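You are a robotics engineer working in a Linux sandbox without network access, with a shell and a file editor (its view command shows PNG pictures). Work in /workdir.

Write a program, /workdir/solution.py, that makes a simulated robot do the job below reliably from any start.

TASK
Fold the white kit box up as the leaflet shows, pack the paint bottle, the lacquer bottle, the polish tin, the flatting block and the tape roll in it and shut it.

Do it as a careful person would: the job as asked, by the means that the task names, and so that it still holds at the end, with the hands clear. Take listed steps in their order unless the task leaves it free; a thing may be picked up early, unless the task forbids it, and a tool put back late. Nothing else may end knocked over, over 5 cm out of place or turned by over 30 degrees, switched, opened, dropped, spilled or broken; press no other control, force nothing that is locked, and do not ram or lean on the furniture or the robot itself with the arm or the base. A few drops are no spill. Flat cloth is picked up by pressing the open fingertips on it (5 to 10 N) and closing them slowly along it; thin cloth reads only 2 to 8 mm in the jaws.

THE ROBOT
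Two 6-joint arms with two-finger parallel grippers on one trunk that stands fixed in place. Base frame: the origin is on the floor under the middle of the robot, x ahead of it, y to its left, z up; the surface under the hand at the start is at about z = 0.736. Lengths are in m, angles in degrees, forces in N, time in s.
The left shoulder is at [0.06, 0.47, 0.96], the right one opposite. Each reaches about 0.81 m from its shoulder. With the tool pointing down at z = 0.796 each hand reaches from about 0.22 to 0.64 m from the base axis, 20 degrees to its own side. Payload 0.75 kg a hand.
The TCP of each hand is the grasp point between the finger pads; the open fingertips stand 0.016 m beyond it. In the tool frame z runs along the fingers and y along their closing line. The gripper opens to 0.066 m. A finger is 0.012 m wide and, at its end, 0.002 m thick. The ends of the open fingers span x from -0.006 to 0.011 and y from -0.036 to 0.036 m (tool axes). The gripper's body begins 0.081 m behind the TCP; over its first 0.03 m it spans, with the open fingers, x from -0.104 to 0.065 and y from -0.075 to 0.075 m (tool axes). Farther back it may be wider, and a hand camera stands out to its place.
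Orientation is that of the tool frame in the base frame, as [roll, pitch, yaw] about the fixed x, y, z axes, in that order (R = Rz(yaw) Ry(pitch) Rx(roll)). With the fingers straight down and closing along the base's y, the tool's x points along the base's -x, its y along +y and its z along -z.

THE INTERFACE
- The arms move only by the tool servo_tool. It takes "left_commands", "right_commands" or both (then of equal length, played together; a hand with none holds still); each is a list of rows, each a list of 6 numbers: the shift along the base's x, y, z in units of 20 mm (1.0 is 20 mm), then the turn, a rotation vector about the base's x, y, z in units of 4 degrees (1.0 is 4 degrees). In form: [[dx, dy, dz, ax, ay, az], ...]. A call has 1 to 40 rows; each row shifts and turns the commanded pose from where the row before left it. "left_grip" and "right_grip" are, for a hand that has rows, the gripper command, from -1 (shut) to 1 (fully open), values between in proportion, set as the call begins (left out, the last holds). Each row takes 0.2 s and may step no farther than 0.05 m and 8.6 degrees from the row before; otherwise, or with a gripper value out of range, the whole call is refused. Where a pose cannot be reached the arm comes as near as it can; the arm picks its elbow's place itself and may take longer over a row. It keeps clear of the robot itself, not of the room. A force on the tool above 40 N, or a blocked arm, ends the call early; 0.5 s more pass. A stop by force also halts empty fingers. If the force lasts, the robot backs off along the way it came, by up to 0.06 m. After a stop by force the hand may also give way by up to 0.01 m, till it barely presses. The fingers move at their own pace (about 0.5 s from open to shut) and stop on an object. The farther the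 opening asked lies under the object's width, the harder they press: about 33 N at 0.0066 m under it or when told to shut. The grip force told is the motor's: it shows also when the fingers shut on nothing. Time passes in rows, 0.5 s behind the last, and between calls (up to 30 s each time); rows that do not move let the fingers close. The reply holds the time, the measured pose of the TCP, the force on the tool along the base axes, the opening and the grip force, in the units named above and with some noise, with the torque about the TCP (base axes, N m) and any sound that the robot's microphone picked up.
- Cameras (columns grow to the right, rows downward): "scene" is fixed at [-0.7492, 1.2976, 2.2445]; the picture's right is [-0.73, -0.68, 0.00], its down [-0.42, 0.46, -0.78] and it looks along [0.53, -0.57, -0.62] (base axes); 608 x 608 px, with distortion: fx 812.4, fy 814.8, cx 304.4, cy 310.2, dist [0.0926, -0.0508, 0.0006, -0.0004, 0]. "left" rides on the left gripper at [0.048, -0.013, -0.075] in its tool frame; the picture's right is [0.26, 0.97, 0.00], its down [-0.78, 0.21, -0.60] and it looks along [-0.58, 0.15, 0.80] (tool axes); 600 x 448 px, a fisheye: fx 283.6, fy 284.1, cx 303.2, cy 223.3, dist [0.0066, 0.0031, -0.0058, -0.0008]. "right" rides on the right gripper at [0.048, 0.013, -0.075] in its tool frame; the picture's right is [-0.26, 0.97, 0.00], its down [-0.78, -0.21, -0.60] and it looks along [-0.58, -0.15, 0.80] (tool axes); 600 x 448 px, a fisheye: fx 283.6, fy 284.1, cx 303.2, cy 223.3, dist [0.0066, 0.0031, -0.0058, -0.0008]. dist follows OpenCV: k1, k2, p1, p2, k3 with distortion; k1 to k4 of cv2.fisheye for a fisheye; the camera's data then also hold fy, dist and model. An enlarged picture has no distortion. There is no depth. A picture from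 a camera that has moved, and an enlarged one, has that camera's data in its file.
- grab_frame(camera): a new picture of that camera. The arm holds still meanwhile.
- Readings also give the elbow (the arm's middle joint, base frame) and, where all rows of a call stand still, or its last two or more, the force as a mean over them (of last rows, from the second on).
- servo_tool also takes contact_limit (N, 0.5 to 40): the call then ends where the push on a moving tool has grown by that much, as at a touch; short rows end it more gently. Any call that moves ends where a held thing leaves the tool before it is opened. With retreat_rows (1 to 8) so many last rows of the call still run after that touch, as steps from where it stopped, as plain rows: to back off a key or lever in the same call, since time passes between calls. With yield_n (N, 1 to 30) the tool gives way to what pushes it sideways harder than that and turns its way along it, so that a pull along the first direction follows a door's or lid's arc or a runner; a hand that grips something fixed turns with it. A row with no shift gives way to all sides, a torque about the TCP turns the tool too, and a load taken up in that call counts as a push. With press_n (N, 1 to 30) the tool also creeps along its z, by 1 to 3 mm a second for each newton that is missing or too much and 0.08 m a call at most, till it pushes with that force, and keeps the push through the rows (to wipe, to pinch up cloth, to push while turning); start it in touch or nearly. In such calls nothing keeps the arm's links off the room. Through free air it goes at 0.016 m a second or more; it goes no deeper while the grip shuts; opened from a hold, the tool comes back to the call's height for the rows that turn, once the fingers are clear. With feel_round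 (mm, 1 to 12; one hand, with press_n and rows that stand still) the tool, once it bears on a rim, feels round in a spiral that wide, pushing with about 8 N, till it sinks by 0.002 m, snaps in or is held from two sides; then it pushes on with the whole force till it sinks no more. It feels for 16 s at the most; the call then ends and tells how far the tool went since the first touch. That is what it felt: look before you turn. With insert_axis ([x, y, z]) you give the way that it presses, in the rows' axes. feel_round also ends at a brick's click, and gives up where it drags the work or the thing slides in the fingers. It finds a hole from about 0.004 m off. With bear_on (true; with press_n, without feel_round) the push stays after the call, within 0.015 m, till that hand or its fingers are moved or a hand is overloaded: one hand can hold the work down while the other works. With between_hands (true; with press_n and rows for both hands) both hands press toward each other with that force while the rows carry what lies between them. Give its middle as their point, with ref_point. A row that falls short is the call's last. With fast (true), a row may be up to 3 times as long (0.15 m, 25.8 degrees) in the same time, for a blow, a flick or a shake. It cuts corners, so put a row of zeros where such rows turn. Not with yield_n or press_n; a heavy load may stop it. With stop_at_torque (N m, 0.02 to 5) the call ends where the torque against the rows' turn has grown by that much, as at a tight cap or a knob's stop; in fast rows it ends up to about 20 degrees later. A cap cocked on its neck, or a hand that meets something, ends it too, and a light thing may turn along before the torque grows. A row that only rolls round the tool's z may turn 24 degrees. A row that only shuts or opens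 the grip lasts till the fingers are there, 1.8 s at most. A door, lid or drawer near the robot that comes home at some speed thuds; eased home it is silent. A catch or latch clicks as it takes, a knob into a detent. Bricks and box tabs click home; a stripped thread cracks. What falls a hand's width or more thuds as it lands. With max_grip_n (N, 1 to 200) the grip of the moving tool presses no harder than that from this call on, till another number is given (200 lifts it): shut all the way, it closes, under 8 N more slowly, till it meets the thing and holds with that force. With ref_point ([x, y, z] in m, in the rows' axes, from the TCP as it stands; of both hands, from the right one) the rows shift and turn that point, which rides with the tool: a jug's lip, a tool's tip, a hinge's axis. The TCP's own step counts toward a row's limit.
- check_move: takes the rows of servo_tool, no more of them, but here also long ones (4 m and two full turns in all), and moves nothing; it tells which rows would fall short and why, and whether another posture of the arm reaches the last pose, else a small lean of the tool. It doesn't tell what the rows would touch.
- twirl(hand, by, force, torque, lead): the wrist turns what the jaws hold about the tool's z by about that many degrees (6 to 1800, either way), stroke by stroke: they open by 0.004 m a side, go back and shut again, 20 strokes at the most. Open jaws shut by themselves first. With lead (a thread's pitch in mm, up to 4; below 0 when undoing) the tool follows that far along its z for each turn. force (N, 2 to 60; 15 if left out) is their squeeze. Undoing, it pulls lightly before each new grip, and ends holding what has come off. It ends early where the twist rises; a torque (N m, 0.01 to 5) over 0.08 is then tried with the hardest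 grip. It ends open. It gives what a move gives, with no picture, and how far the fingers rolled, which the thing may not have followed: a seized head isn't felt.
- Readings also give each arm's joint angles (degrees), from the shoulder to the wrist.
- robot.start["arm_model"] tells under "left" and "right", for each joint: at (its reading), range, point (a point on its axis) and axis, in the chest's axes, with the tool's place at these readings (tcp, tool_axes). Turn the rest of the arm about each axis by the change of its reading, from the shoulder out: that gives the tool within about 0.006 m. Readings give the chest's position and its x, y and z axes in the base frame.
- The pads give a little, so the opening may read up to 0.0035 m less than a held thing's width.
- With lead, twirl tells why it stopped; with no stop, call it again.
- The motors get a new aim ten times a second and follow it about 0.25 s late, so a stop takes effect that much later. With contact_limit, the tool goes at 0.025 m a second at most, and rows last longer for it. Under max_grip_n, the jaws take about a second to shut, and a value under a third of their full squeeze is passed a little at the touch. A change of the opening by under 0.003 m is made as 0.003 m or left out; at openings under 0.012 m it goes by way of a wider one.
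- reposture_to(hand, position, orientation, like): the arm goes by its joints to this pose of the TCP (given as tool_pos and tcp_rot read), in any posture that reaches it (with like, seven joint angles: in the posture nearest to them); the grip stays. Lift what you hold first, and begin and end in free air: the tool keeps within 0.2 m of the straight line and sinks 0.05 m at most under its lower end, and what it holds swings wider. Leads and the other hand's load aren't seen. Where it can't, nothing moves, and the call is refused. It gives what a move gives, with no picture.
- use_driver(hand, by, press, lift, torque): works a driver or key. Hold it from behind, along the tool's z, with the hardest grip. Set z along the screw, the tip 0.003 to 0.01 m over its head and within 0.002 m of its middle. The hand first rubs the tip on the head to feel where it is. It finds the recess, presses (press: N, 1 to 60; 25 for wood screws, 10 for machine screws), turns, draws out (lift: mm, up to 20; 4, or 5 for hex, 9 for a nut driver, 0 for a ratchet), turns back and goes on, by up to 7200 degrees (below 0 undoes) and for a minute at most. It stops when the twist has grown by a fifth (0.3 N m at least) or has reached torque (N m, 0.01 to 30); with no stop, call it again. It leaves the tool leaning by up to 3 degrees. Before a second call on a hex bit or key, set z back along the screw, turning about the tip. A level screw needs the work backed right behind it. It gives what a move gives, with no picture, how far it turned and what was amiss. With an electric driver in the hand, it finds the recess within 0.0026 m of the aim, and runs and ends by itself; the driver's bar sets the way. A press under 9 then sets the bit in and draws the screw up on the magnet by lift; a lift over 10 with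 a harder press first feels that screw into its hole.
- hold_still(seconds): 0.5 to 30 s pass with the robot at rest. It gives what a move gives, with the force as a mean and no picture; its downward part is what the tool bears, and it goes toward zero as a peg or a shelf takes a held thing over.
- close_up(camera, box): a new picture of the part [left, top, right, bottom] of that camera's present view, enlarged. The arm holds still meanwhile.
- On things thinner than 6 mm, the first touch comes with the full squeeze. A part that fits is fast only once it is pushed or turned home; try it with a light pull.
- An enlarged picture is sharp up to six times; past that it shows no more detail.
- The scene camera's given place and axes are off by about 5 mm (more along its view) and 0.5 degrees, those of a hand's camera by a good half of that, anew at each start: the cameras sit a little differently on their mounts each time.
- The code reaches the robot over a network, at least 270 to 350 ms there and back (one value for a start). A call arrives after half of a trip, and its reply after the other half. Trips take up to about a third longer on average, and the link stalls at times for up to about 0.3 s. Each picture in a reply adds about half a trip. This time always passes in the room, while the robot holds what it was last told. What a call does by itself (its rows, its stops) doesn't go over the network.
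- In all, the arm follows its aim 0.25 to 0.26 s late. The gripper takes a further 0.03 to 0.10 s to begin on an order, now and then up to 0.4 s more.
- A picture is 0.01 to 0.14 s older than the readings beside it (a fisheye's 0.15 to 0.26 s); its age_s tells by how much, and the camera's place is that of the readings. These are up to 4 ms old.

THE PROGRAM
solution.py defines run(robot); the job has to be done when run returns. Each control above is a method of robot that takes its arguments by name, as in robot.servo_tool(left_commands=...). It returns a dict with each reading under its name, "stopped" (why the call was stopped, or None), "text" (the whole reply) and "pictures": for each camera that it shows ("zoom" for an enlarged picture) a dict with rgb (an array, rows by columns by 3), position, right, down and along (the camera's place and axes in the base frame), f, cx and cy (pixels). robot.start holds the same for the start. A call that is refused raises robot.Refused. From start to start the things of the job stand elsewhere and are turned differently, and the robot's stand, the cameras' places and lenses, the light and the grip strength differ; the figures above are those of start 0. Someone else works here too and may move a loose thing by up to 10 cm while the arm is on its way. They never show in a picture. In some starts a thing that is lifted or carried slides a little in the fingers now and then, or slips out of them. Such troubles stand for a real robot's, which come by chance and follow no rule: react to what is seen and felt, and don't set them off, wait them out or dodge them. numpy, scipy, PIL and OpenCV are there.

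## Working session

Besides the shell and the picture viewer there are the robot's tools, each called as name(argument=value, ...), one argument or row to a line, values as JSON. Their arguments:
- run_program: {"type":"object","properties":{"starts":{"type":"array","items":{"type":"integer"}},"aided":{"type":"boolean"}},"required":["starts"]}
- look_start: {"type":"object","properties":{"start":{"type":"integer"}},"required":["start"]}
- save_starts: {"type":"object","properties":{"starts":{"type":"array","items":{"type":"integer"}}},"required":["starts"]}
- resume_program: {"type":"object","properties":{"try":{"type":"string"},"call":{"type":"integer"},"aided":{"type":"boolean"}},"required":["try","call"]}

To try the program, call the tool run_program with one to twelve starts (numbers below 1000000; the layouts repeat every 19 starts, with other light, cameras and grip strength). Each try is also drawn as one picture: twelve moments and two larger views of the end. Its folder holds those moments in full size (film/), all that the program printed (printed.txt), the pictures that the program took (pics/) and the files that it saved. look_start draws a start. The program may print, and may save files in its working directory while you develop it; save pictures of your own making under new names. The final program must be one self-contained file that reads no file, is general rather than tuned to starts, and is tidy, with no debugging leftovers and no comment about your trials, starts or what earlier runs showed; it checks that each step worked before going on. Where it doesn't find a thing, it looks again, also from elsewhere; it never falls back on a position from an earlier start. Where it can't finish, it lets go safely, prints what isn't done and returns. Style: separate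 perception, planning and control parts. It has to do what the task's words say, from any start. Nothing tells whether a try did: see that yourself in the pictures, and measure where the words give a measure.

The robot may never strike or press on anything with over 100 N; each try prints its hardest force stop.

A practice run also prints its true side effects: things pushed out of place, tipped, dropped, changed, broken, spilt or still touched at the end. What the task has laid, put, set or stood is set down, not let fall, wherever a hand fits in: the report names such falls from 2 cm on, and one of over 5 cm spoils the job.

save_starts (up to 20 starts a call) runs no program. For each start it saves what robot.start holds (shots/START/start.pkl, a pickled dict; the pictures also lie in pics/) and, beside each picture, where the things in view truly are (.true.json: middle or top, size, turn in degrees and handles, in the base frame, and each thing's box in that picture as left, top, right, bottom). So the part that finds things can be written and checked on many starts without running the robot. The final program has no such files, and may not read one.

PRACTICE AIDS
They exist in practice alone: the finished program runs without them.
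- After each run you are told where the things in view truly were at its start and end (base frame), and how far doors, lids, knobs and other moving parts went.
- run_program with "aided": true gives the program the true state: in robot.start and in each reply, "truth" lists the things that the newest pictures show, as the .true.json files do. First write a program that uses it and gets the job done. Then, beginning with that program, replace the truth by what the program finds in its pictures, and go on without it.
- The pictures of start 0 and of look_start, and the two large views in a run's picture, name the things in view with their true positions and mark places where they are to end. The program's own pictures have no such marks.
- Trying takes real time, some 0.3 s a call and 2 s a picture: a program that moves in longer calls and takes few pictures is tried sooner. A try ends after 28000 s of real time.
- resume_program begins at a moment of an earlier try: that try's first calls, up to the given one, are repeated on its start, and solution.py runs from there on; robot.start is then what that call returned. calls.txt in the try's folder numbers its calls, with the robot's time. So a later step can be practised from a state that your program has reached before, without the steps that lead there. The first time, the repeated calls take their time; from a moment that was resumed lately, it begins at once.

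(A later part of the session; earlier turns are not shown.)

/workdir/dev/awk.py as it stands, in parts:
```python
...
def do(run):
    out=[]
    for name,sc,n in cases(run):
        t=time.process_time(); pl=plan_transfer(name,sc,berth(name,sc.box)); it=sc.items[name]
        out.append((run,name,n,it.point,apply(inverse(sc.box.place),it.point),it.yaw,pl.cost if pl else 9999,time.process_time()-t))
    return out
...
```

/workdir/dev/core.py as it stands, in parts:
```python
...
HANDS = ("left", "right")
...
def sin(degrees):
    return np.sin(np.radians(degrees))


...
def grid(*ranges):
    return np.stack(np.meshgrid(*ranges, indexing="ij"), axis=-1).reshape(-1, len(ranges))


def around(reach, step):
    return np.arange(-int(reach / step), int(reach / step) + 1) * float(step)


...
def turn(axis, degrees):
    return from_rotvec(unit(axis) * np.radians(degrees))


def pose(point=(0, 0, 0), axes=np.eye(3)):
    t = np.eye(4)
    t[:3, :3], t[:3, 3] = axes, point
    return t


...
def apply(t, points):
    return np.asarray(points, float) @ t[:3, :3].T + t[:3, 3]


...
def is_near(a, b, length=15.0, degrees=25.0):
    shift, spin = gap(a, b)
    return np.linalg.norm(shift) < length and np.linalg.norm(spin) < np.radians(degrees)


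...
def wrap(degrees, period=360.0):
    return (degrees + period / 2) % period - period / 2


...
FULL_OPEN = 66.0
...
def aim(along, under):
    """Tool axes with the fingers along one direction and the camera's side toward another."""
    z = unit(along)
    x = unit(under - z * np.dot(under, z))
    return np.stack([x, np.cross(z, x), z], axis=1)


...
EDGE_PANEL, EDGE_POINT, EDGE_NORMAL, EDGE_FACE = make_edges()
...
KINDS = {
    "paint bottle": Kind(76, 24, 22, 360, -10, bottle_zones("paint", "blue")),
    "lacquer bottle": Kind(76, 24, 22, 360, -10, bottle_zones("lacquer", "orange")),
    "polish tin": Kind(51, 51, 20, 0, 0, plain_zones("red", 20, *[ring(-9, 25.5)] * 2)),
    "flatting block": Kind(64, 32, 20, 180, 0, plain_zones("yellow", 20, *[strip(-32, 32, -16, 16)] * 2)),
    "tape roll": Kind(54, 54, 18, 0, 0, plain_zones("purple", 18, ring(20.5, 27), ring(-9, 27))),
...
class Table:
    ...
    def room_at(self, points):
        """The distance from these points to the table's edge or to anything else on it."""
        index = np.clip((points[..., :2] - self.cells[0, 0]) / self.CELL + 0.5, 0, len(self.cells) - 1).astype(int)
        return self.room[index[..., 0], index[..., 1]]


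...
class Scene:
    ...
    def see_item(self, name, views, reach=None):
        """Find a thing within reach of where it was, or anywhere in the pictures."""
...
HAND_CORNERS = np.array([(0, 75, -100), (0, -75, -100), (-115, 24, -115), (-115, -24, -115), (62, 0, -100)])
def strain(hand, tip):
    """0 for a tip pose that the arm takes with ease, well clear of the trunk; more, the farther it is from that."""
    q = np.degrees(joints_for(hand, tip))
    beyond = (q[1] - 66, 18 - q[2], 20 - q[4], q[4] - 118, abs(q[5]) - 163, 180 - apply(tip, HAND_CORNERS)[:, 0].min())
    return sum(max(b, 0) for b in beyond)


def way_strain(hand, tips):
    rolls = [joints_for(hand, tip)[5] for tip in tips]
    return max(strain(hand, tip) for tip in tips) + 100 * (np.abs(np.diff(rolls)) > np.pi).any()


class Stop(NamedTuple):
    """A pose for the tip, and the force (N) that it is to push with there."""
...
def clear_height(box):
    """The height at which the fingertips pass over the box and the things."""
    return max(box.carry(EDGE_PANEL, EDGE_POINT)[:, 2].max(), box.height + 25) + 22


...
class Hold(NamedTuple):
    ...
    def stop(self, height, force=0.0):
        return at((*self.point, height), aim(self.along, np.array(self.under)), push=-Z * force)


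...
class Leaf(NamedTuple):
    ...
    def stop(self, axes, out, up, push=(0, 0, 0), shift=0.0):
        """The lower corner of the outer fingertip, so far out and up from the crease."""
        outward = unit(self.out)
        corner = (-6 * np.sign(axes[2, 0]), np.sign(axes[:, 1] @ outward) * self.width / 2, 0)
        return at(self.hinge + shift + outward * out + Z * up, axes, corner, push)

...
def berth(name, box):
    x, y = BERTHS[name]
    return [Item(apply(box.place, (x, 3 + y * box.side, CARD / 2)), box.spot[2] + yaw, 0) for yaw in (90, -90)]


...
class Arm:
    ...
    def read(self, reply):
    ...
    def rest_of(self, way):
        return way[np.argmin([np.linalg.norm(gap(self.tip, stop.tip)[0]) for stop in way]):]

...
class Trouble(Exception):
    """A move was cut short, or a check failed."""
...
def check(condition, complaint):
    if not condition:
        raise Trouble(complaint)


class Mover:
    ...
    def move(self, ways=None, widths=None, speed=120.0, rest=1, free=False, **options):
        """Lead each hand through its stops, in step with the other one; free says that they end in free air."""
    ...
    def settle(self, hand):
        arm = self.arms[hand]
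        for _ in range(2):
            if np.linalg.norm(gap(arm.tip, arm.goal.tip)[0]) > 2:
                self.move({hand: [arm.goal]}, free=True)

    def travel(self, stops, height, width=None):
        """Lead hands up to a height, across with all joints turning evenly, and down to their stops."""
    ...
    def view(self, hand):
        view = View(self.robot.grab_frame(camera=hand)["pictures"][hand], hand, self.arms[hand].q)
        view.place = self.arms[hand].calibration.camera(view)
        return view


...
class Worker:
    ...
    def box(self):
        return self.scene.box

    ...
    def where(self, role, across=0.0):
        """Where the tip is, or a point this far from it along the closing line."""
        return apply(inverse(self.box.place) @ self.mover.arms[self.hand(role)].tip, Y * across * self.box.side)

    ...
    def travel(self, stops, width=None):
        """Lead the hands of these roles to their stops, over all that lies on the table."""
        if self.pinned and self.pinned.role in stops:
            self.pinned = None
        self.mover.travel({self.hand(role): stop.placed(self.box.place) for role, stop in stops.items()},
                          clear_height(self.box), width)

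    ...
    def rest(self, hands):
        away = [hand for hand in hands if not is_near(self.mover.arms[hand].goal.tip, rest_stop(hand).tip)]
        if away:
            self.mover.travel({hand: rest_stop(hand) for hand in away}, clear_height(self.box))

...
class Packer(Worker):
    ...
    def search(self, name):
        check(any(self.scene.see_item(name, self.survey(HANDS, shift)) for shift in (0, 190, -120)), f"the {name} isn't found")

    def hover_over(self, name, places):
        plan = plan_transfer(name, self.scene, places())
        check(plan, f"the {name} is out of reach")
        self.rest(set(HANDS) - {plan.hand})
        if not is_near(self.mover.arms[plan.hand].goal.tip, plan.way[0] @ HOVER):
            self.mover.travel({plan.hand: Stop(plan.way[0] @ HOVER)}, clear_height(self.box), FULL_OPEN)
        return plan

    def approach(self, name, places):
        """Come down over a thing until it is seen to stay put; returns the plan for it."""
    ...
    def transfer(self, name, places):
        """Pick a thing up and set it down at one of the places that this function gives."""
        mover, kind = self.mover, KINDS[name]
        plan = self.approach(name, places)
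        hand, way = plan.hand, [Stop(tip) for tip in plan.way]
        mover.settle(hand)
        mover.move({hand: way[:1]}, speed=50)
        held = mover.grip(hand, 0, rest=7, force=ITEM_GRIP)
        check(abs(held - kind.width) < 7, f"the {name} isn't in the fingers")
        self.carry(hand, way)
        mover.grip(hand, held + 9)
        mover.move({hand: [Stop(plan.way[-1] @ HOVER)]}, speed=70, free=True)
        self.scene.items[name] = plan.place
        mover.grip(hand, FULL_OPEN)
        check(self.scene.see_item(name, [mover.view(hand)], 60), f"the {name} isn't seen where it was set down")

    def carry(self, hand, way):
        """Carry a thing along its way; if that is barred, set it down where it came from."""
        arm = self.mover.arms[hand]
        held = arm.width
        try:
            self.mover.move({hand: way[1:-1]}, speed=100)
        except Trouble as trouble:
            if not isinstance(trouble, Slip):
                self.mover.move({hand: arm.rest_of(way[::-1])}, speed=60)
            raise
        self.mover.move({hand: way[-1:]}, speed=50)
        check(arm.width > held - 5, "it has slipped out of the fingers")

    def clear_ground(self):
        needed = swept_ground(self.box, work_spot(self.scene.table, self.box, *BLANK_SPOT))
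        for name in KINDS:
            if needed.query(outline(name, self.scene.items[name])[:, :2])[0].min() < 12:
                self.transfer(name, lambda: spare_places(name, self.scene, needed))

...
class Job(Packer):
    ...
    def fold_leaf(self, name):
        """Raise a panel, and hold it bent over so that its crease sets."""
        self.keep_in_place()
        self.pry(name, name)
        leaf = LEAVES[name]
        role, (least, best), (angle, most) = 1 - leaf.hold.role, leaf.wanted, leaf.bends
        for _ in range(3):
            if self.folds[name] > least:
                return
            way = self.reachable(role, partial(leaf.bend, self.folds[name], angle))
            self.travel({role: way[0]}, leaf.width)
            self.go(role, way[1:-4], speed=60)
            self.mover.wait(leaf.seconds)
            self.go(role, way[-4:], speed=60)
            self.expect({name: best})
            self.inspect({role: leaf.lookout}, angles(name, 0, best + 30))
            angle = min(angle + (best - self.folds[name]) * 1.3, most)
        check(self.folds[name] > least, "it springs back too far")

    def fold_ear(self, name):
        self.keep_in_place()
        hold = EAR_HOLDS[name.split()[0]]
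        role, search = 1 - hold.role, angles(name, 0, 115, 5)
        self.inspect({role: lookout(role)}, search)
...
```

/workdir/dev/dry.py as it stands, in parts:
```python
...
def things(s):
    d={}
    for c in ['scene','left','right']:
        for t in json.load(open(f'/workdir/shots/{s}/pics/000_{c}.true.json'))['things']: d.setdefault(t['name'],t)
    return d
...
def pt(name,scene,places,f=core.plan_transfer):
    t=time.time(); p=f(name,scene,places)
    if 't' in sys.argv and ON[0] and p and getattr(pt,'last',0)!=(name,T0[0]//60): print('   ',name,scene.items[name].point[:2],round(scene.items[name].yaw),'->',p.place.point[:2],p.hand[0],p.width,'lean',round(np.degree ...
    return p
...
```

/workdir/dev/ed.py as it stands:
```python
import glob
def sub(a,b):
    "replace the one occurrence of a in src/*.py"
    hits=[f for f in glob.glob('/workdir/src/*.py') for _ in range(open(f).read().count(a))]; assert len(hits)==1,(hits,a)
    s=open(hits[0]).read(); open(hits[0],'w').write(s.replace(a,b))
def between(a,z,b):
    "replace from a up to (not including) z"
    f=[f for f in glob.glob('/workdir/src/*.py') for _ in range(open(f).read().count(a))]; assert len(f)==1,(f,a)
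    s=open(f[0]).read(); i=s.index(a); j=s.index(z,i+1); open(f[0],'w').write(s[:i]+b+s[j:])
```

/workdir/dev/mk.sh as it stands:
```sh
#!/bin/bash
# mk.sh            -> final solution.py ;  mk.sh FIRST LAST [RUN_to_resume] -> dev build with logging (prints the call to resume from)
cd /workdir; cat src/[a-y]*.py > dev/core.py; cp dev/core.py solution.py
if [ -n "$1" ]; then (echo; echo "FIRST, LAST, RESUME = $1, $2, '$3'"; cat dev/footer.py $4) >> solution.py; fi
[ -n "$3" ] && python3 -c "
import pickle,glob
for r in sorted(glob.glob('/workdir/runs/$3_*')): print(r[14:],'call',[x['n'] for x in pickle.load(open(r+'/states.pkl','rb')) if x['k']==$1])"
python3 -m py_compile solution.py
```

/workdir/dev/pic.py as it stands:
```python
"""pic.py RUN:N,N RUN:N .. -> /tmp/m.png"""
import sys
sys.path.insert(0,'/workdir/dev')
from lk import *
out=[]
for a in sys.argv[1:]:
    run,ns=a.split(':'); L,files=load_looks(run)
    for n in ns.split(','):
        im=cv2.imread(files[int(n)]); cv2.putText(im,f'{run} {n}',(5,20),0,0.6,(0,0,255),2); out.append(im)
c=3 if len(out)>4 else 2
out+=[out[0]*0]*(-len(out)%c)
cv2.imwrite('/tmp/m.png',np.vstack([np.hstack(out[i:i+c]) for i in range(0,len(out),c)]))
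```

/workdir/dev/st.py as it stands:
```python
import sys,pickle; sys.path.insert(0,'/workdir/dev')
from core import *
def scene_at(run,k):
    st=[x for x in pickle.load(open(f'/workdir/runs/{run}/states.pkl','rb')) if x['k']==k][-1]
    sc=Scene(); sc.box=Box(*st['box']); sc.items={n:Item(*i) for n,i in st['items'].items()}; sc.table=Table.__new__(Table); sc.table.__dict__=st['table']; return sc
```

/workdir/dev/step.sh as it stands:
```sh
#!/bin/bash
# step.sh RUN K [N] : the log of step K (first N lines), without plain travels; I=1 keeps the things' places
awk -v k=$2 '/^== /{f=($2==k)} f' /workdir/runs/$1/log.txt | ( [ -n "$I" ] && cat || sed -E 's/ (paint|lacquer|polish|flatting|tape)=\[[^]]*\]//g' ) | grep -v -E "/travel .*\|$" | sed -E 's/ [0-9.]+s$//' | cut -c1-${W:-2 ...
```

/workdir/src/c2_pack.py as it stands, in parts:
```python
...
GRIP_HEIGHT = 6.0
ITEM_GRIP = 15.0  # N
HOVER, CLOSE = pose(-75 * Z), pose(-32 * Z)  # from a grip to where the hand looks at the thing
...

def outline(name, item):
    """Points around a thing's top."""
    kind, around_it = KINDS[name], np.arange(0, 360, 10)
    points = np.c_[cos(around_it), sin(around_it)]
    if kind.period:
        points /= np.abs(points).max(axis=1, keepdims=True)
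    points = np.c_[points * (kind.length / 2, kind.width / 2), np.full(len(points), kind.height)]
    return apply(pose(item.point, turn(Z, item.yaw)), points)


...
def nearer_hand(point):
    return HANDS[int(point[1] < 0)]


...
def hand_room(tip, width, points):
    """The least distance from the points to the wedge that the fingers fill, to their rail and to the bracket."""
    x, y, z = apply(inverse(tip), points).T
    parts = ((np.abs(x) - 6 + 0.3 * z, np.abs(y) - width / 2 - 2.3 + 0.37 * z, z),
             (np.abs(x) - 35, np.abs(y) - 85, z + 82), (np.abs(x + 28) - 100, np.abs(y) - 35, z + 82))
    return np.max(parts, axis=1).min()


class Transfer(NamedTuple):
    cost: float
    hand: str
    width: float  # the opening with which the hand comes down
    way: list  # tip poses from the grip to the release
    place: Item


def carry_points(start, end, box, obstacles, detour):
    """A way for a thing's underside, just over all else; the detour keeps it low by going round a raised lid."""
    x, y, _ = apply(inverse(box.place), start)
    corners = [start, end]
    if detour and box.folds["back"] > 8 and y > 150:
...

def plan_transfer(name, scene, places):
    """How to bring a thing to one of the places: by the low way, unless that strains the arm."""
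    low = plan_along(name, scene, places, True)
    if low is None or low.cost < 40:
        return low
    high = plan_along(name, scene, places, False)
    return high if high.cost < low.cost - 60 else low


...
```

```bash
cd /workdir && PYTHONPATH=dev python3 - <<'EOF'
from ed import sub, between
s=open('src/c2_pack.py').read()
i=s.index("def plan_transfer(")
s=s[:i]+'''class Handling:
    """Plans how one thing is moved among the box and the other things."""

    def __init__(self, name, scene):
        self.name, self.kind, self.item = name, KINDS[name], scene.items[name]
        self.box, self.table, self.hand = scene.box, scene.table, nearer_hand(self.item.point)
        self.obstacles = np.vstack([self.box.carry(EDGE_PANEL, EDGE_POINT)]
                                   + [outline(other, item) for other, item in scene.items.items() if other != name])

    def plan(self, places):
        """Carry it to one of the places, or, if it lies awkwardly, first drag it to where that is easier."""
        direct = self.carry(self.item, places, detour=True)
        if direct.cost > 40:
            high = self.carry(self.item, places, detour=False)
            direct = high if high.cost < direct.cost - 60 else direct
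        plans = [direct]
        for place in self.free_neighbours() if direct.cost > 100 else []:
            drag = self.drag(place)
            plans.append(drag._replace(cost=drag.cost + self.carry(place, places, detour=True).cost + 80))
        return min(plans, key=cost_of)

    def hardship(self, tip, width):
        corners = apply(tip, HAND_CORNERS)
        over_clutter = (self.table.room_at(corners[corners[:, 0] > 560]) == 0).any()
        return (strain(self.hand, tip) + strain(self.hand, tip @ HOVER) + 8 * over_clutter
                + 2 * max(2 - hand_room(tip, width, self.obstacles), 0))

    def free_neighbours(self):
        """Places to which it slides without meeting anything."""
        low = KDTree(self.obstacles[self.obstacles[:, 2] < self.box.height + 28, :2])
        for heading, length in grid(range(0, 360, 30), (50, 100)):
            shift = turn(Z, heading) @ X * length
            swept = np.vstack([outline(self.name, self.item) + shift * share for share in (0.4, 0.7, 1)])
            if self.table.room_at(swept).min() > 10 and low.query(swept[:, :2])[0].min() > 8:
                yield self.item._replace(point=self.item.point + shift)

    def drag(self, place):
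        """The easiest way to slide it there under the shut fingertips."""
        plans = []
        for heading, lean in grid(range(0, 360, 30), around(45, 15)):
            touch = pose((self.kind.hold, 0, self.kind.height - 3), turn(Z, heading) @ turn(Y, lean) @ aim(-Z, X))
            way = [frame_of(item) @ pose(Z * 5 * abs(sin(lean))) @ touch for item in (self.item, place)]
            hard = sum(self.hardship(tip, 0) for tip in way) + self.hardship(way[0] @ CLOSE, 40)
            plans.append(Transfer(hard * 20 + abs(lean), self.hand, 40, way, place, dragged=True))
        return min(plans, key=cost_of)

    def grips(self, item, places):
        """All ways to hold it that serve here and at one of the places: cost, turn, opening, grip and place."""
        kind = self.kind
        widths = [min(kind.width + spare, FULL_OPEN) for spare in (24, 16, 10)]
        for heading, lean in grid(np.arange(0, 360, 180 if kind.period else 20), around(45, 5 if kind.period else 7.5)):
            grip = pose((kind.hold, 0, GRIP_HEIGHT + 5 * abs(sin(lean))), turn(Z, heading) @ turn(Y, lean) @ aim(-Z, X))
            pick = frame_of(item) @ grip
            width = next((w for w in widths if hand_room(pick, w, self.obstacles) > 2), widths[-1])
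            at_pick = self.hardship(pick, width)
            for place in places if at_pick < 40 else []:
                hard = at_pick + self.hardship(frame_of(place) @ grip, kind.width + 8)
                short = wrap(place.yaw - item.yaw)
                for by in (short, short - np.copysign(360, short)):
                    yield hard * 20 + abs(lean) + abs(by) / 12 - width, by, width, grip, place

    def carry(self, item, places, detour):
        """The most upright grip with which it can be picked up, carried and set down."""
        points = carry_points(item.point, places[0].point, self.box, self.obstacles, detour)
        best = Transfer(np.inf, self.hand, 0, [], item)
        for cost, by, width, grip, place in sorted(self.grips(item, places), key=cost_of):
            if cost > best.cost:
                break
            shares = np.linspace(0, 1, (len(points) - 1) * (int(abs(by) / 25 / (len(points) - 1)) + 1) + 1)
            track = np.stack([np.interp(shares, np.linspace(0, 1, len(points)), column) for column in points.T], axis=1)
            way = [pose(point, turn(Z, item.yaw + by * share)) @ grip
                   for point, share in zip([item.point, *track, place.point], [0, *shares, 1])]
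            room = min(hand_room(tip, self.kind.width, self.obstacles) for tip in way[1:-1:2])
            cost += 20 * (way_strain(self.hand, way) + max(-room, 0))
            best = min(best, Transfer(cost, self.hand, width, way, place), key=cost_of)
        return best
'''
open('src/c2_pack.py','w').write(s)
sub('''    way: list  # tip poses from the grip to the release
    place: Item
''','''    way: list  # tip poses from the grip to the release
    place: Item
    dragged: bool = False


def cost_of(option):
    return option[0]
''')
sub('''def outline(name, item):''','''def frame_of(item):
    return pose(item.point, turn(Z, item.yaw))


def outline(name, item):''')
sub("    return apply(pose(item.point, turn(Z, item.yaw)), points)","    return apply(frame_of(item), points)")
sub('''        plan = plan_transfer(name, self.scene, places())
        check(plan, f"the {name} is out of reach")''','''        plan = Handling(name, self.scene).plan(places())
        check(plan.way, f"the {name} is out of reach")''')
between('''        mover, kind = self.mover, KINDS[name]
        plan = self.approach(name, places)''','''    def carry(self, hand, way):''','''        for _ in range(3):
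            plan = self.approach(name, places)
            self.mover.settle(plan.hand)
            (self.drag if plan.dragged else self.carry)(name, plan.hand, [Stop(tip) for tip in plan.way])
            self.mover.move({plan.hand: [Stop(plan.way[-1] @ HOVER)]}, speed=70, free=True)
            self.scene.items[name] = plan.place
            self.mover.grip(plan.hand, FULL_OPEN)
            if not plan.dragged:
                seen = self.scene.see_item(name, [self.mover.view(plan.hand)], 60)
                return check(seen, f"the {name} isn't seen where it was set down")
        raise Trouble(f"the {name} doesn't slide")

    def drag(self, name, hand, way):
        self.mover.grip(hand, 0)
        self.mover.move({hand: [stop._replace(push=-Z * 5) for stop in way[:1] + way]}, speed=40)

''')
between('''    def carry(self, hand, way):''','''    def clear_ground(self):''','''    def carry(self, name, hand, way):
        """Carry a thing along its way; if that is barred, set it down where it came from."""
        mover, arm = self.mover, self.mover.arms[hand]
        mover.move({hand: way[:1]}, speed=50)
        held = mover.grip(hand, 0, rest=7, force=ITEM_GRIP)
        check(abs(held - KINDS[name].width) < 7, f"the {name} isn't in the fingers")
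        try:
            mover.move({hand: way[1:-1]}, speed=100)
        except Trouble as trouble:
            if not isinstance(trouble, Slip):
                mover.move({hand: arm.rest_of(way[::-1])}, speed=60)
            raise
        mover.move({hand: way[-1:]}, speed=50)
        check(arm.width > held - 5, f"the {name} has slipped out of the fingers")
        mover.grip(hand, held + 9)

''')
EOF
dev/mk.sh 0 99 > /dev/null; sed -i 's/pl=plan_transfer(name,sc,berth(name,sc.box))/pl=Handling(name,sc).plan(berth(name,sc.box))/; s/time.process_time()-t))$/time.process_time()-t,pl.dragged,(pl.place.point-it.point)[:2]))/; s/if r\[6\]>100: print(\(.*\))$/if r[6]>100 or r[8]: print(\1,r[8] and r[9])/' dev/awk.py; time python3 dev/awk.py 079 087 | tail -40; grep -n "plan_transfer" dev/*.py | cut -c1-120
```

```text
46 paint 6 [ 256. -190.] [-152.  229.] 12 566 False
46 paint 4 [ 251. -208.] [-156.  247.] 12 432 [25. 43.]
46 paint 0 [ 255. -271.] [-153.  310.] 12 407 [  0. -50.]
44 flatt 2 [276. 269.] [-129.  308.] 142 282 [50. 87.]
46 paint 5 [ 330. -292.] [-77. 331.] 12 233 [ 50. -87.]
39 flatt 0 [304. 336.] [-210.  335.] 126 225 False
41 flatt 1 [223. 594.] [-184.  632.] 153 191 [100.   0.]
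49 tape  3 [726. 243.] [319. 280.] 0 145 [-50.  87.]
39 flatt 6 [270. 414.] [-260.  403.] 126 142 False
44 tape  3 [496. 299.] [ 91. 340.] 0 126 [-87.  50.]
39 flatt 1 [278. 419.] [-254.  410.] 126 121 False
39 flatt 4 [275. 430.] [-260.  421.] 126 107 False
44 flatt 0 [287. 335.] [-119.  374.] 142 81 [87. 50.]
43 tape  5 [422. 299.] [ 17. 338.] 0 71 [ 0. 50.]
43 tape  2 [399. 303.] [ -5. 342.] 0 67 [25. 43.]
43 tape  3 [417. 304.] [ 13. 343.] 0 67 [25. 43.]
43 tape  4 [391. 309.] [-13. 348.] 0 67 [50. 87.]
36 tape  6 [690. 293.] [289. 340.] 0 67 [ 0. 50.]
48 tape  5 [458. 300.] [ 63. 343.] 0 62 [87. 50.]
47 tape  1 [462. 306.] [ 74. 347.] 0 59 [-50.  87.]
35 tape  1 [680. 271.] [291. 306.] 0 59 [-50.  87.]
40 flatt 4 [317. 343.] [-86. 385.] 120 56 [87. 50.]
35 flatt 2 [467. 324.] [ 77. 363.] 148 54 [100.   0.]
39 flatt 0 [304. 336.] [-106.  375.] 126 45 [87. 50.]
35 flatt 6 [468. 336.] [ 79. 375.] 148 39 [50.  0.]
644 [-43. -34.  16.  59.] max time 10.894596051
dev/dry.py:74:def pt(name,scene,places,f=core.plan_transfer):
dev/dry.py:78:core.plan_transfer=pt
real	1m34.597s
user	3m4.143s
sys	0m0.097s
```

```bash
cd /workdir && sed -n '72,80p' dev/dry.py | cut -c1-220; cat > /tmp/t.py <<'EOF'
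import sys; sys.path.insert(0,'/workdir/dev')
from st import *
np.set_printoptions(precision=0,suppress=True,linewidth=200)
sc=scene_at('087_start46',17); name='paint bottle'; h=Handling(name,sc); print(sc.table.near_edge*(1,100), sc.table.room_at(outline(name,h.item)).min())
for p in h.free_neighbours():
    d=h.drag(p); print((p.point-h.item.point)[:2],round(d.cost),d.way[0][:3,2]*100,h.carry(p,berth(name,sc.box),True).cost)
EOF
python3 /tmp/t.py
```

```text
HELD=[8]
import time
def pt(name,scene,places,f=core.plan_transfer):
    t=time.time(); p=f(name,scene,places)
    if 't' in sys.argv and ON[0] and p and getattr(pt,'last',0)!=(name,T0[0]//60): print('   ',name,scene.items[name].point[:2],round(scene.items[name].yaw),'->',p.place.point[:2],p.hand[0],p.width,'lean',round(np.degree
    return p
core.plan_transfer=pt
nums=[int(a) for a in sys.argv[2:] if a.isdigit()] or [0,99]
for S in map(int,sys.argv[1].split(',')):
[222.   9.] 15.0
[50.  0.] 30 [-10.  49. -87.] 820.7058142704274
[100.   0.] 30 [-10.  49. -87.] 1548.907811039137
[43. 25.] 45 [-15.  69. -71.] 854.9860725559528
[87. 50.] 631 [-15.  69. -71.] 1543.2843527799027
[25. 43.] 319 [-15.  69. -71.] 444.73827640078486
[50. 87.] 411 [   0.    0. -100.] 399.9516152686371
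[ 0. 50.] 92 [   0.    0. -100.] 1066.2038810790152
[  0. 100.] 241 [   0.    0. -100.] 678.0409701463363
[  0. -50.] 0 [   0.    0. -100.] 326.69212324351923
[  -0. -100.] 0 [   0.    0. -100.] 349.87042248236304
[ 25. -43.] 30 [-10.  49. -87.] 444.1639141700121
[ 50. -87.] 0 [   0.    0. -100.] 329.34045527471164
[ 43. -25.] 30 [-10.  49. -87.] 804.0597467305975
[ 87. -50.] 30 [-10.  49. -87.] 606.270366438433
```

```bash
cd /workdir && PYTHONPATH=dev python3 - <<'EOF'
from ed import sub, between
between('''        direct = self.carry(self.item, places, detour=True)''','''    def hardship(self''','''        plans = [self.carry(self.item, places)]
        for place in self.free_neighbours() if plans[0].cost > 100 else []:
            drag = self.drag(place)
            plans.append(drag._replace(cost=drag.cost + self.carry(place, places).cost + 80))
        return min(plans, key=cost_of)

''')
between('''    def carry(self, item, places, detour):''','''            shares = np.linspace(0, 1, (len(points) - 1)''','''    def carry(self, item, places):
        """The best plan to carry it, by the lowest way that leaves the hand room and doesn't strain the arm."""
        best = Transfer(np.inf, self.hand, 0, [], item)
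        for detour, height, penalty in ((True, 22, 0), (True, 44, 25), (True, 66, 50), (False, 22, 60)):
            if best.cost > penalty:
                points = carry_points(item.point, places[0].point, self.box, self.obstacles, detour, height)
                plan = self.carry_along(points, item, places)
                best = min(best, plan._replace(cost=plan.cost + penalty), key=cost_of)
        return best

    def carry_along(self, points, item, places):
        """The most upright grip with which it can be picked up, carried through the points and set down."""
        best = Transfer(np.inf, self.hand, 0, [], item)
        for cost, by, width, grip, place in sorted(self.grips(item, places), key=cost_of):
            if cost > best.cost:
                break
''')
sub("def carry_points(start, end, box, obstacles, detour):","def carry_points(start, end, box, obstacles, detour, height):")
sub("np.maximum(np.where(near, obstacles[:, 2], 0).max(axis=1), box.height + 8) + 14","np.maximum(np.where(near, obstacles[:, 2], 0).max(axis=1) + 14, box.height + height)")
EOF
python3 - <<'EOF'
s=open('/workdir/dev/dry.py').read()
i=s.index("def pt(name"); j=s.index("nums=[")
s=s[:i]+s[j:]
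open('/workdir/dev/dry.py','w').write(s)
EOF
dev/mk.sh 0 99 > /dev/null; time python3 dev/awk.py 079 087 | tail -40
```

```text
46 paint 6 [ 256. -190.] [-152.  229.] 12 543 [43. 25.]
46 paint 4 [ 251. -208.] [-156.  247.] 12 432 [25. 43.]
44 flatt 2 [276. 269.] [-129.  308.] 142 282 [50. 87.]
39 flatt 0 [304. 336.] [-210.  335.] 126 195 [50. 87.]
39 flatt 6 [270. 414.] [-260.  403.] 126 195 [50.  0.]
39 flatt 1 [278. 419.] [-254.  410.] 126 181 False
39 flatt 4 [275. 430.] [-260.  421.] 126 167 False
39 flatt 5 [355. 370.] [-168.  381.] 126 148 False
49 tape  3 [726. 243.] [319. 280.] 0 145 [-50.  87.]
46 paint 5 [ 330. -292.] [-77. 331.] 12 128 [-25. -43.]
39 flatt 3 [318. 389.] [-208.  391.] 126 118 False
39 flatt 2 [313. 423.] [-221.  423.] 126 115 False
46 paint 0 [ 255. -271.] [-153.  310.] 12 98 [ 50. -87.]
44 tape  3 [496. 299.] [ 91. 340.] 0 92 [100.   0.]
46 paint 2 [ 322. -320.] [-85. 359.] 12 88 [ 87. -50.]
41 flatt 1 [223. 594.] [-184.  632.] 153 84 [100.   0.]
44 flatt 0 [287. 335.] [-119.  374.] 142 78 [50. 87.]
44 flatt 6 [338. 382.] [-68. 422.] 142 78 [25. 43.]
43 tape  5 [422. 299.] [ 17. 338.] 0 71 [ 0. 50.]
43 tape  2 [399. 303.] [ -5. 342.] 0 67 [25. 43.]
43 tape  3 [417. 304.] [ 13. 343.] 0 67 [25. 43.]
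43 tape  4 [391. 309.] [-13. 348.] 0 67 [50. 87.]
48 tape  5 [458. 300.] [ 63. 343.] 0 62 [87. 50.]
47 tape  1 [462. 306.] [ 74. 347.] 0 59 [-50.  87.]
35 tape  1 [680. 271.] [291. 306.] 0 59 [-50.  87.]
35 flatt 2 [467. 324.] [ 77. 363.] 148 54 [100.   0.]
39 flatt 0 [304. 336.] [-106.  375.] 126 45 [87. 50.]
644 [-42. -14.  20.  49.] max time 27.08005478
real	2m44.652s
user	5m22.137s
sys	0m0.145s
```

```bash
cd /workdir && PYTHONPATH=dev python3 - <<'EOF'
from ed import sub, between
sub('''        best = Transfer(np.inf, self.hand, 0, [], item)
        for detour, height, penalty in ((True, 22, 0), (True, 44, 25), (True, 66, 50), (False, 22, 60)):
            if best.cost > penalty:''','''        best, grips = Transfer(np.inf, self.hand, 0, [], item), sorted(self.grips(item, places), key=cost_of)
        for detour, height, penalty in ((True, 22, 0), (True, 44, 25), (True, 66, 50), (False, 22, 60)):
            if grips and best.cost > penalty:''')
sub("plan = self.carry_along(points, item, places)","plan = self.carry_along(points, item, grips)")
sub("def carry_along(self, points, item, places):","def carry_along(self, points, item, grips):")
sub("place in sorted(self.grips(item, places), key=cost_of):\n            if cost","place in grips:\n            if cost")
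EOF
dev/mk.sh 17 99 087 | grep "46\|44"
```

```text
087_start36 call [460]
087_start37 call [440]
087_start44 call [447]
087_start46 call [398]
```

resume_program(
  try="087_start46",
  call=398,
  aided=true,
)

```text
start 46: the program ran to its end; ended at 1362 s after 198 calls; force stops 0; side effects: none; picture: runs/090_start46/film.png
truly, at the start (base frame, m): white kit box middle [0.443, 0.04, 0.745], turned 179.0 degrees; paint bottle middle [0.252, -0.272, 0.755], turned 13.0 degrees; white kit box inside top [0.443, 0.039, 0.747], turned 179.0 degrees; lacquer bottle middle [0.508, -0.37, 0.755], turned 93.0 degrees; polish tin middle [0.321, -0.366, 0.754], turned 127.0 degrees; flatting block middle [0.358, 0.351, 0.754], turned -30.0 degrees; tape roll middle [0.528, 0.355, 0.753], turned -81.0 degrees; white kit box right lid wing middle [0.327, -0.18, 0.745], turned to 0.0 degrees (shut 90.0, open 0.0); white kit box lid middle [0.438, -0.179, 0.745], turned to 0.0 degrees (shut 90.0, open 0.0); white kit box lid flap middle [0.436, -0.281, 0.745], turned to 0.0 degrees (shut 90.0, open 0.0); white kit box right back ear middle [0.319, -0.069, 0.745], turned to 0.0 degrees (shut 90.0, open 0.0); white kit box back wall middle [0.441, -0.072, 0.745], turned to -0.0 degrees (shut 90.0, open 0.0); white kit box left lid wing middle [0.55, -0.184, 0.745], turned to 0.0 degrees (shut 90.0, open 0.0); white kit box left back ear middle [0.563, -0.074, 0.745], turned to 0.0 degrees (shut 90.0, open 0.0); white kit box right front ear middle [0.323, 0.155, 0.745], turned to -0.0 degrees (shut 90.0, open 0.0); white kit box right side middle [0.321, 0.043, 0.745], turned to 0.0 degrees (shut 90.0, open 0.0)
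truly, at the end (base frame, m): white kit box middle [0.407, 0.038, 0.745], turned 180.0 degrees; paint bottle middle [0.252, -0.272, 0.755], turned 13.0 degrees; white kit box inside top [0.407, 0.037, 0.747], turned 180.0 degrees; polish tin middle [0.45, 0.003, 0.757], turned -143.0 degrees; flatting block middle [0.358, 0.351, 0.754], turned -30.0 degrees; tape roll middle [0.528, 0.355, 0.753], turned -81.0 degrees; white kit box lid flap middle [0.406, -0.256, 0.837], turned to 52.6 degrees (shut 90.0, open 0.0); white kit box right lid wing middle [0.317, -0.17, 0.81], turned to 96.6 degrees (shut 90.0, open 0.0); white kit box lid middle [0.407, -0.173, 0.79], turned to -1.7 degrees (shut 90.0, open 0.0); white kit box left lid wing middle [0.497, -0.17, 0.81], turned to 95.1 degrees (shut 90.0, open 0.0); white kit box wall top middle [0.407, 0.122, 0.797], turned to 79.2 degrees (shut 90.0, open 0.0); white kit box front wall middle [0.407, 0.125, 0.771], turned to 89.5 degrees (shut 90.0, open 0.0); white kit box inner wall middle [0.407, 0.118, 0.772], turned to 99.8 degrees (shut 90.0, open 0.0); white kit box left front ear middle [0.475, 0.122, 0.771], turned to 89.6 degrees (shut 90.0, open 0.0); white kit box back wall middle [0.407, -0.072, 0.754], turned to 20.8 degrees (shut 90.0, open 0.0); white kit box right back ear middle [0.338, -0.046, 0.771], turned to 87.4 degrees (shut 90.0, open 0.0)
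truly, parts that move: white kit box right lid wing turns from 90 (shut) to 0 (open) degrees: 0 at the start, 0 to 162.3 on the way, 96.6 at the end; white kit box lid turns from 90 (shut) to 0 (open) degrees: 0 at the start, -1.7 to 0.7 on the way, -1.7 at the end; white kit box lid flap turns from 90 (shut) to 0 (open) degrees: 0 at the start, 0 to 96.8 on the way, 52.6 at the end; white kit box right back ear turns from 90 (shut) to 0 (open) degrees: 0 at the start, -8.4 to 146.4 on the way, 87.4 at the end; white kit box back wall turns from 90 (shut) to 0 (open) degrees: -0 at the start, -0.4 to 67.7 on the way, 20.8 at the end; white kit box left lid wing turns from 90 (shut) to 0 (open) degrees: 0 at the start, 0 to 159.5 on the way, 95.1 at the end; white kit box left back ear turns from 90 (shut) to 0 (open) degrees: 0 at the start, -0.8 to 148.9 on the way, 88.6 at the end; white kit box right front ear turns from 90 (shut) to 0 (open) degrees: -0 at the start, -20.8 to 151.4 on the way, 89.6 at the end
pack the paint bottle: the paint bottle isn't where it was seen
pack the paint bottle: the paint bottle isn't where it was seen
pack the paint bottle: the paint bottle isn't where it was seen
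pack the paint bottle: the paint bottle isn't where it was seen
FAILED 17 pack the paint bottle
```

```bash
cd /workdir && I=1 dev/step.sh 090_start46 17 | cut -c1-150; grep "PRINT\|^==" runs/090*/log.txt;  dev/step.sh 090_start46 21 | cut -c1-160
```

```text
== 17 pack the paint bottle call 398 t=858
399 rest/travel r[-14 62 135] e[0 1 0] F[-2 -2 -6] w66 | rim=79 back=21 lid=-2 s+=89 be+=89 w+=95 s-=89 be-=87 w-=97 box=[407 38 0 0] paint=[252 -272 
400 rest/travel r[-57 370 166] e[0 1 4] F[10 5 1] w66 | front=90 inner=100 flap=53 fe+=90 fe-=90
LOOK [4] ok fit [88] [409. 38.8 -0.2] d[2. 0.8 -0.2]
ITEM paint bottle 7 ok [253.8 -270.9 744.7] 15 0.83 d [1.8 1.1] 2
ITEM paint bottle 9 ok [368.8 -176.9 744.7] 194 0.58 d [116.8 95.1] -180
ITEM paint bottle 12 BAD
ITEM paint bottle 15 ok [254.4 -270.7 744.7] 14 0.82 d [2.4 1.3] 0
ITEM paint bottle 25 ok [253.4 -271.7 744.7] 12 0.83 d [1.4 0.3] -1
ITEM paint bottle 27 ok [371.4 -178.7 744.7] 188 0.60 d [119.4 93.3] 174
ITEM paint bottle 30 BAD
ITEM paint bottle 33 ok [254.7 -271.3 744.7] 12 0.90 d [2.7 0.7] -1
ITEM paint bottle 43 ok [253.7 -271.3 744.7] 12 0.84 d [1.7 0.7] -1
ITEM paint bottle 45 ok [371.7 -180.3 744.7] 188 0.61 d [119.7 91.7] 174
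PRINT pack the paint bottle: the paint bottle isn't where it was seen
444 withdraw r[-164 314 111] e[0 0 3] F[-1 0 -9] w40 |
LOOK [50] ok fit [89] [408.7 38.5 -0.2] d[1.7 0.5 -0.2]
ITEM paint bottle 53 BAD
ITEM paint bottle 56 ok [254.2 -271. 744.7] 12 0.85 d [2.2 1. ] -1
ITEM paint bottle 66 ok [254.2 -271. 744.7] 14 0.82 d [2.2 1. ] 0
ITEM paint bottle 68 ok [372.2 -178. 744.7] 190 0.56 d [120.2 94. ] 178
ITEM paint bottle 71 BAD
ITEM paint bottle 74 ok [254.7 -270.9 744.7] 12 0.89 d [2.7 1.1] -1
ITEM paint bottle 84 ok [253.7 -270.9 744.7] 14 0.82 d [1.7 1.1] 0
ITEM paint bottle 86 ok [370.7 -176.9 744.7] 192 0.61 d [118.7 95.1] 179
ITEM paint bottle 89 BAD
ITEM paint bottle 92 ok [253.8 -271.5 744.7] 12 0.85 d [1.8 0.5] -1
PRINT pack the paint bottle: the paint bottle isn't where it was seen
LOOK [102] ok fit [86] [408.9 38.5 -0.2] d[1.9 0.5 -0.2]
ITEM paint bottle 105 ok [253.8 -271.5 744.7] 12 0.82 d [1.8 0.5] -1
ITEM paint bottle 107 ok [372.8 -180.5 744.7] 186 0.57 d [120.8 91.5] 173
ITEM paint bottle 110 BAD
ITEM paint bottle 113 ok [254.7 -270.9 744.7] 12 0.85 d [2.7 1.1] -1
ITEM paint bottle 123 ok [254.7 -270.9 744.7] 14 0.82 d [2.7 1.1] 0
ITEM paint bottle 125 ok [369.7 -179.9 744.7] 195 0.54 d [117.7 92.1] -178
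ITEM paint bottle 128 BAD
ITEM paint bottle 131 ok [254.9 -270.6 744.7] 14 0.88 d [2.9 1.4] 0
ITEM paint bottle 141 ok [253.9 -271.6 744.7] 12 0.82 d [1.9 0.4] -1
ITEM paint bottle 143 ok [370.9 -178.6 744.7] 189 0.55 d [118.9 93.4] 176
PRINT pack the paint bottle: the paint bottle isn't where it was seen
542 withdraw r[-164 311 110] e[0 -1 2] F[-1 -1 -9] w40 |
LOOK [148] ok fit [88] [409.1 38.8 -0.3] d[2.1 0.8 -0.3]
ITEM paint bottle 151 BAD
ITEM paint bottle 154 ok [254.8 -270.6 744.7] 14 0.81 d [2.8 1.4] 0
ITEM paint bottle 164 ok [253.8 -270.6 744.7] 14 0.82 d [1.8 1.4] 0
ITEM paint bottle 166 ok [371.8 -177.6 744.7] 192 0.53 d [119.8 94.4] 179
ITEM paint bottle 169 BAD
ITEM paint bottle 172 ok [254.2 -271.1 744.7] 12 0.81 d [2.2 0.9] -1
ITEM paint bottle 182 ok [253.2 -271.1 744.7] 14 0.84 d [1.2 0.9] 0
ITEM paint bottle 184 ok [371.2 -177.1 744.7] 190 0.59 d [119.2 94.9] 178
ITEM paint bottle 187 BAD
ITEM paint bottle 190 ok [254.3 -270.4 744.7] 14 0.88 d [2.3 1.6] 0
PRINT pack the paint bottle: the paint bottle isn't where it was seen
PRINT FAILED 17 pack the paint bottle
== 17 pack the paint bottle call 398 t=858
PRINT pack the paint bottle: the paint bottle isn't where it was seen
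PRINT pack the paint bottle: the paint bottle isn't where it was seen
PRINT pack the paint bottle: the paint bottle isn't where it was seen
PRINT pack the paint bottle: the paint bottle isn't where it was seen
PRINT FAILED 17 pack the paint bottle
== END t=1362
```

```bash
cd /workdir && sed -n '1,55p;63,108p' src/b3_items.py; python3 dev/pic.py 090_start46:7,9
```

```text
# ============================================================== perception: the things to pack and the table

def colour_maps(view):
    """For each colour that matters, which pixels have it."""
    hue, saturation, value = cv2.split(cv2.cvtColor(view.light, cv2.COLOR_RGB2HSV))

    def tinted(first, last, least_saturation, least_value):
        return ((hue - first) % 360 < last - first) & (saturation > least_saturation) & (value > least_value)

    maps = {"red": tinted(-28, 26, 0.5, 0.42), "orange": tinted(0, 85, 0.12, 0.42), "yellow": tinted(34, 78, 0.42, 0.5),
            "blue": tinted(165, 245, 0.15, 0.3), "table": tinted(165, 245, 0.22, 0.22),
            "purple": tinted(249, 320, 0.28, 0.38), "dark": value < 0.33, "black": value < 0.22}
    white = (saturation < 0.25) & (value > 0.45)
    green = view.light[..., 1]
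    sky = maps["blue"] & (green > 1.25 * np.median(np.r_[green[maps["table"]], 0.5]))
    maps |= {"paint": white | sky, "lacquer": white | maps["orange"], "ground": white & ~maps["orange"] | maps["table"]}
    return {name: np.float32(mask) for name, mask in maps.items()}


def strip(x0, x1, y0, y1):
    return lambda x, y: np.minimum(np.minimum(x - x0, x1 - x), np.minimum(y - y0, y1 - y))


def ring(inner, outer):
    return lambda x, y: np.minimum(np.hypot(x, y) - inner, outer - np.hypot(x, y))


def fringe(shape, near, far):
    return lambda x, y: np.minimum(-shape(x, y) - near, far + shape(x, y))


def bottle_zones(body, border):
    """Zones of a top view: (colour, weight, height, shape); a weight below 0 means that the colour is absent."""
    cap, label = strip(15, 36, -5.5, 5.5), strip(-34.5, 9, -9, 9)
    return [(body, 1, 22, label), (border, 0.4, 22, strip(-37, 11, 9, 12)),
            (border, 0.4, 22, strip(-37, 11, -12, -9)), (border, 1, 22, fringe(label, 0, 3)),
            ("dark", 1, 13, cap), ("black", -2, 13, fringe(cap, 6, 10)),
            ("ground", 1.5, 22, fringe(strip(-38, 38, -12, 12), 8, 18))]


def plain_zones(colour, height, shape, outline):
    return [(colour, 1, height, shape), (colour, -1.5, height, fringe(shape, 0, 6)),
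            ("ground", 1.5, height, fringe(outline, 8, 18))]


class Kind(NamedTuple):
    """A thing to pack; its own x runs along its length."""
    length: float
    width: float
    height: float
    period: float  # the turn after which it looks the same; 0 if it is round
    hold: float  # where along its length it is gripped
    zones: list




class Item(NamedTuple):
    point: np.ndarray  # the middle of its underside
    yaw: float
    score: float


def top_view(view, image, cells, height):
    return sample(image, view.project(np.dstack([cells, np.full(cells.shape[:2], height)])))


def cell_grid(middle, reach, cell):
    offsets = around(reach, cell)
    return (grid(offsets, offsets) + middle[:2]).reshape(len(offsets), -1, 2)


def match_item(view, maps, kind, middle, reach, cell, yaws):
    cells, kernel = cell_grid(middle, reach, cell), cell_grid(np.zeros(2), 56, cell)
    tops = {zone: top_view(view, maps[zone[0]], cells, middle[2] + zone[1]) for zone in {z[::2] for z in kind.zones}}
    best = Item(middle, 0.0, 0.0)
    for yaw in yaws:
        score = 1.0
        for colour, weight, height, shape in kind.zones:
            mask = np.clip(shape(kernel @ (cos(yaw), sin(yaw)), kernel @ (-sin(yaw), cos(yaw))) / cell + 0.5, 0, 1)
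            share = cv2.filter2D(tops[colour, height], -1, np.float32(mask / mask.sum()), borderType=cv2.BORDER_CONSTANT)
            score = score * np.clip(share if weight > 0 else 1 - share, 0, 1) ** abs(weight)
        if score.max() > best.score:
            best = Item(np.r_[cells.reshape(-1, 2)[score.argmax()], middle[2]], yaw, score.max())
    return best


def find_item(view, kind, middle, reach, box):
    """The best match of a thing that lies at the height of this point, within reach of it."""
    maps = colour_maps(view)
    tray = view.project(apply(box.place, grid(around(96, 24), around(84, 21), [0, 50])))
    cv2.fillConvexPoly(maps["ground"], cv2.convexHull(np.int32(tray)), 1)  # there, things lie close and in shade
    if view.eye[2] - middle[2] < 150:  # the fingers hide the ground beside it
        maps["ground"] = np.maximum(maps["ground"], 1 - view.clear)
    rough = match_item(view, maps, kind, middle, reach + 56, 3, np.arange(0, kind.period or 1, 12))
    return match_item(view, maps, kind, rough.point, 62, 1, rough.yaw + around(9 if kind.period else 0, 1.5))


class Table:
    """Where the pictures show bare table top, with the blank and the things to pack taken as absent."""
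```

View /tmp/m.png

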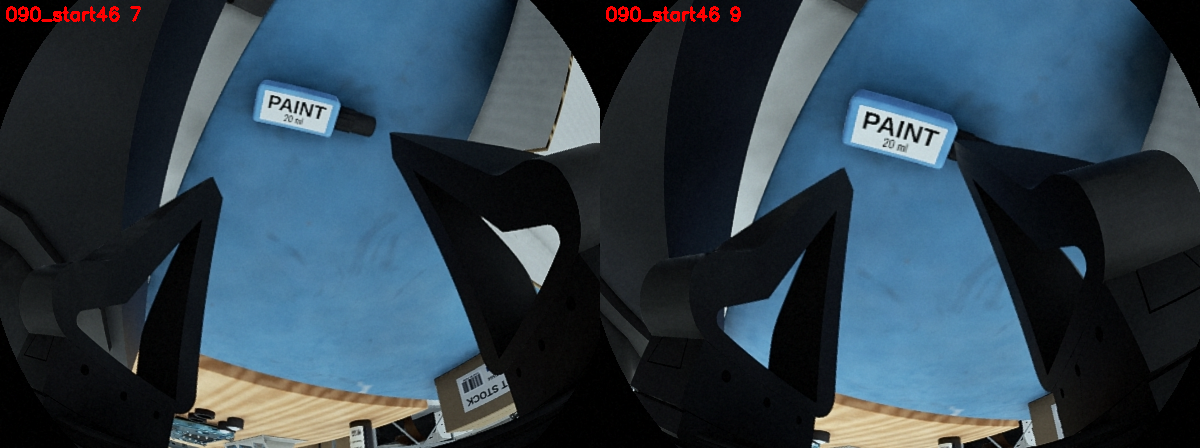

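```bash
cd /workdir && PYTHONPATH=dev python3 - <<'EOF'
from ed import sub, between
between('''    def hover_over(self, name, places):''','''    def transfer(self, name, places):''','''    def hover_over(self, name, places):
        """Plan for a thing as it was last seen, and lead the hand over it; None if it is out of reach there."""
        plan = Handling(name, self.scene).plan(places())
        if plan.cost > HOPELESS:
            return None
        self.rest(set(HANDS) - {plan.hand})
        if not is_near(self.mover.arms[plan.hand].goal.tip, plan.way[0] @ HOVER):
            self.mover.travel({plan.hand: Stop(plan.way[0] @ HOVER)}, clear_height(self.box), FULL_OPEN)
        return plan

    def approach(self, name, places):
        """Come down over a thing until it is seen to stay put; returns the plan for it."""
        for _ in range(5):
            plan = self.hover_over(name, places)
            if not (plan and self.scene.see_item(name, [self.mover.view(plan.hand)], 130)):
                self.search(name)
                continue
            plan = self.hover_over(name, places)
            if plan and (plan.dragged or self.stays_put(name, plan)):
                return plan
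        raise Trouble(f"the {name} isn't found within reach")

    def stays_put(self, name, plan):
        before = self.scene.items[name].point
        self.mover.travel({plan.hand: Stop(plan.way[0] @ CLOSE)}, self.box.height, plan.width)
        seen = self.scene.see_item(name, [self.mover.view(plan.hand)], 20)
        return seen and np.linalg.norm(self.scene.items[name].point - before) < 4

''')
sub("hard = sum(self.hardship(tip, 0) for tip in way) + self.hardship(way[0] @ CLOSE, 40)","hard = sum(self.hardship(tip, 0) for tip in way)")
sub("self.hand, 40, way, place, dragged=True","self.hand, 0, way, place, dragged=True")
sub("ITEM_GRIP = 15.0  # N\n","ITEM_GRIP = 15.0  # N\nAWKWARD, HOPELESS = 100, 1200  # costs of a plan; a millimetre or degree of lacking room costs 20\n")
sub("if plans[0].cost > 100 else","if plans[0].cost > AWKWARD else")
EOF
dev/mk.sh 17 99 087 | grep "46"
```

```text
087_start36 call [460]
087_start46 call [398]
```

resume_program(
  try="087_start46",
  call=398,
  aided=true,
)

```text
start 46: the program ran to its end; ended at 1135 s after 124 calls; force stops 0; side effects: none; picture: runs/091_start46/film.png
truly, at the start (base frame, m): white kit box middle [0.443, 0.04, 0.745], turned 179.0 degrees; paint bottle middle [0.252, -0.272, 0.755], turned 13.0 degrees; white kit box inside top [0.443, 0.039, 0.747], turned 179.0 degrees; lacquer bottle middle [0.508, -0.37, 0.755], turned 93.0 degrees; polish tin middle [0.321, -0.366, 0.754], turned 127.0 degrees; flatting block middle [0.358, 0.351, 0.754], turned -30.0 degrees; tape roll middle [0.528, 0.355, 0.753], turned -81.0 degrees; white kit box right lid wing middle [0.327, -0.18, 0.745], turned to 0.0 degrees (shut 90.0, open 0.0); white kit box lid middle [0.438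, -0.179, 0.745], turned to 0.0 degrees (shut 90.0, open 0.0); white kit box lid flap middle [0.436, -0.281, 0.745], turned to 0.0 degrees (shut 90.0, open 0.0); white kit box right back ear middle [0.319, -0.069, 0.745], turned to 0.0 degrees (shut 90.0, open 0.0); white kit box back wall middle [0.441, -0.072, 0.745], turned to -0.0 degrees (shut 90.0, open 0.0); white kit box left lid wing middle [0.55, -0.184, 0.745], turned to 0.0 degrees (shut 90.0, open 0.0); white kit box left back ear middle [0.563, -0.074, 0.745], turned to 0.0 degrees (shut 90.0, open 0.0); white kit box right front ear middle [0.323, 0.155, 0.745], turned to -0.0 degrees (shut 90.0, open 0.0); white kit box right side middle [0.321, 0.043, 0.745], turned to 0.0 degrees (shut 90.0, open 0.0)
truly, at the end (base frame, m): white kit box wall top middle [0.402, 0.13, 0.797], turned to 79.2 degrees (shut 90.0, open 0.0); white kit box front wall middle [0.402, 0.133, 0.771], turned to 89.5 degrees (shut 90.0, open 0.0); white kit box inner wall middle [0.402, 0.126, 0.772], turned to 99.9 degrees (shut 90.0, open 0.0); white kit box lid flap middle [0.402, 0.123, 0.775], turned to 89.8 degrees (shut 90.0, open 0.0); white kit box lid middle [0.401, 0.041, 0.796], turned to 90.3 degrees (shut 90.0, open 0.0); white kit box right side middle [0.304, 0.048, 0.771], turned to 89.2 degrees (shut 90.0, open 0.0); white kit box back wall middle [0.4, -0.04, 0.771], turned to 89.9 degrees (shut 90.0, open 0.0); white kit box left side middle [0.498, 0.045, 0.771], turned to 89.2 degrees (shut 90.0, open 0.0)
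truly, parts that move: white kit box right lid wing turns from 90 (shut) to 0 (open) degrees: 0 at the start, 0 to 96.6 on the way, 96.6 at the end; white kit box lid turns from 90 (shut) to 0 (open) degrees: 0 at the start, -1.7 to 90.3 on the way, 90.3 at the end; white kit box lid flap turns from 90 (shut) to 0 (open) degrees: 0 at the start, 0 to 93.5 on the way, 89.8 at the end; white kit box right back ear turns from 90 (shut) to 0 (open) degrees: 0 at the start, 0 to 90.3 on the way, 89.6 at the end; white kit box back wall turns from 90 (shut) to 0 (open) degrees: -0 at the start, -0 to 90.5 on the way, 89.9 at the end; white kit box left lid wing turns from 90 (shut) to 0 (open) degrees: 0 at the start, 0 to 95.1 on the way, 95 at the end; white kit box left back ear turns from 90 (shut) to 0 (open) degrees: 0 at the start, 0 to 90.4 on the way, 89.6 at the end; white kit box right front ear turns from 90 (shut) to 0 (open) degrees: -0 at the start, -0 to 90.7 on the way, 89.6 at the end
pack the tape roll: stopped in row 9 (left hand): the held thing left the tool; the commanded pose is now the measured one
```

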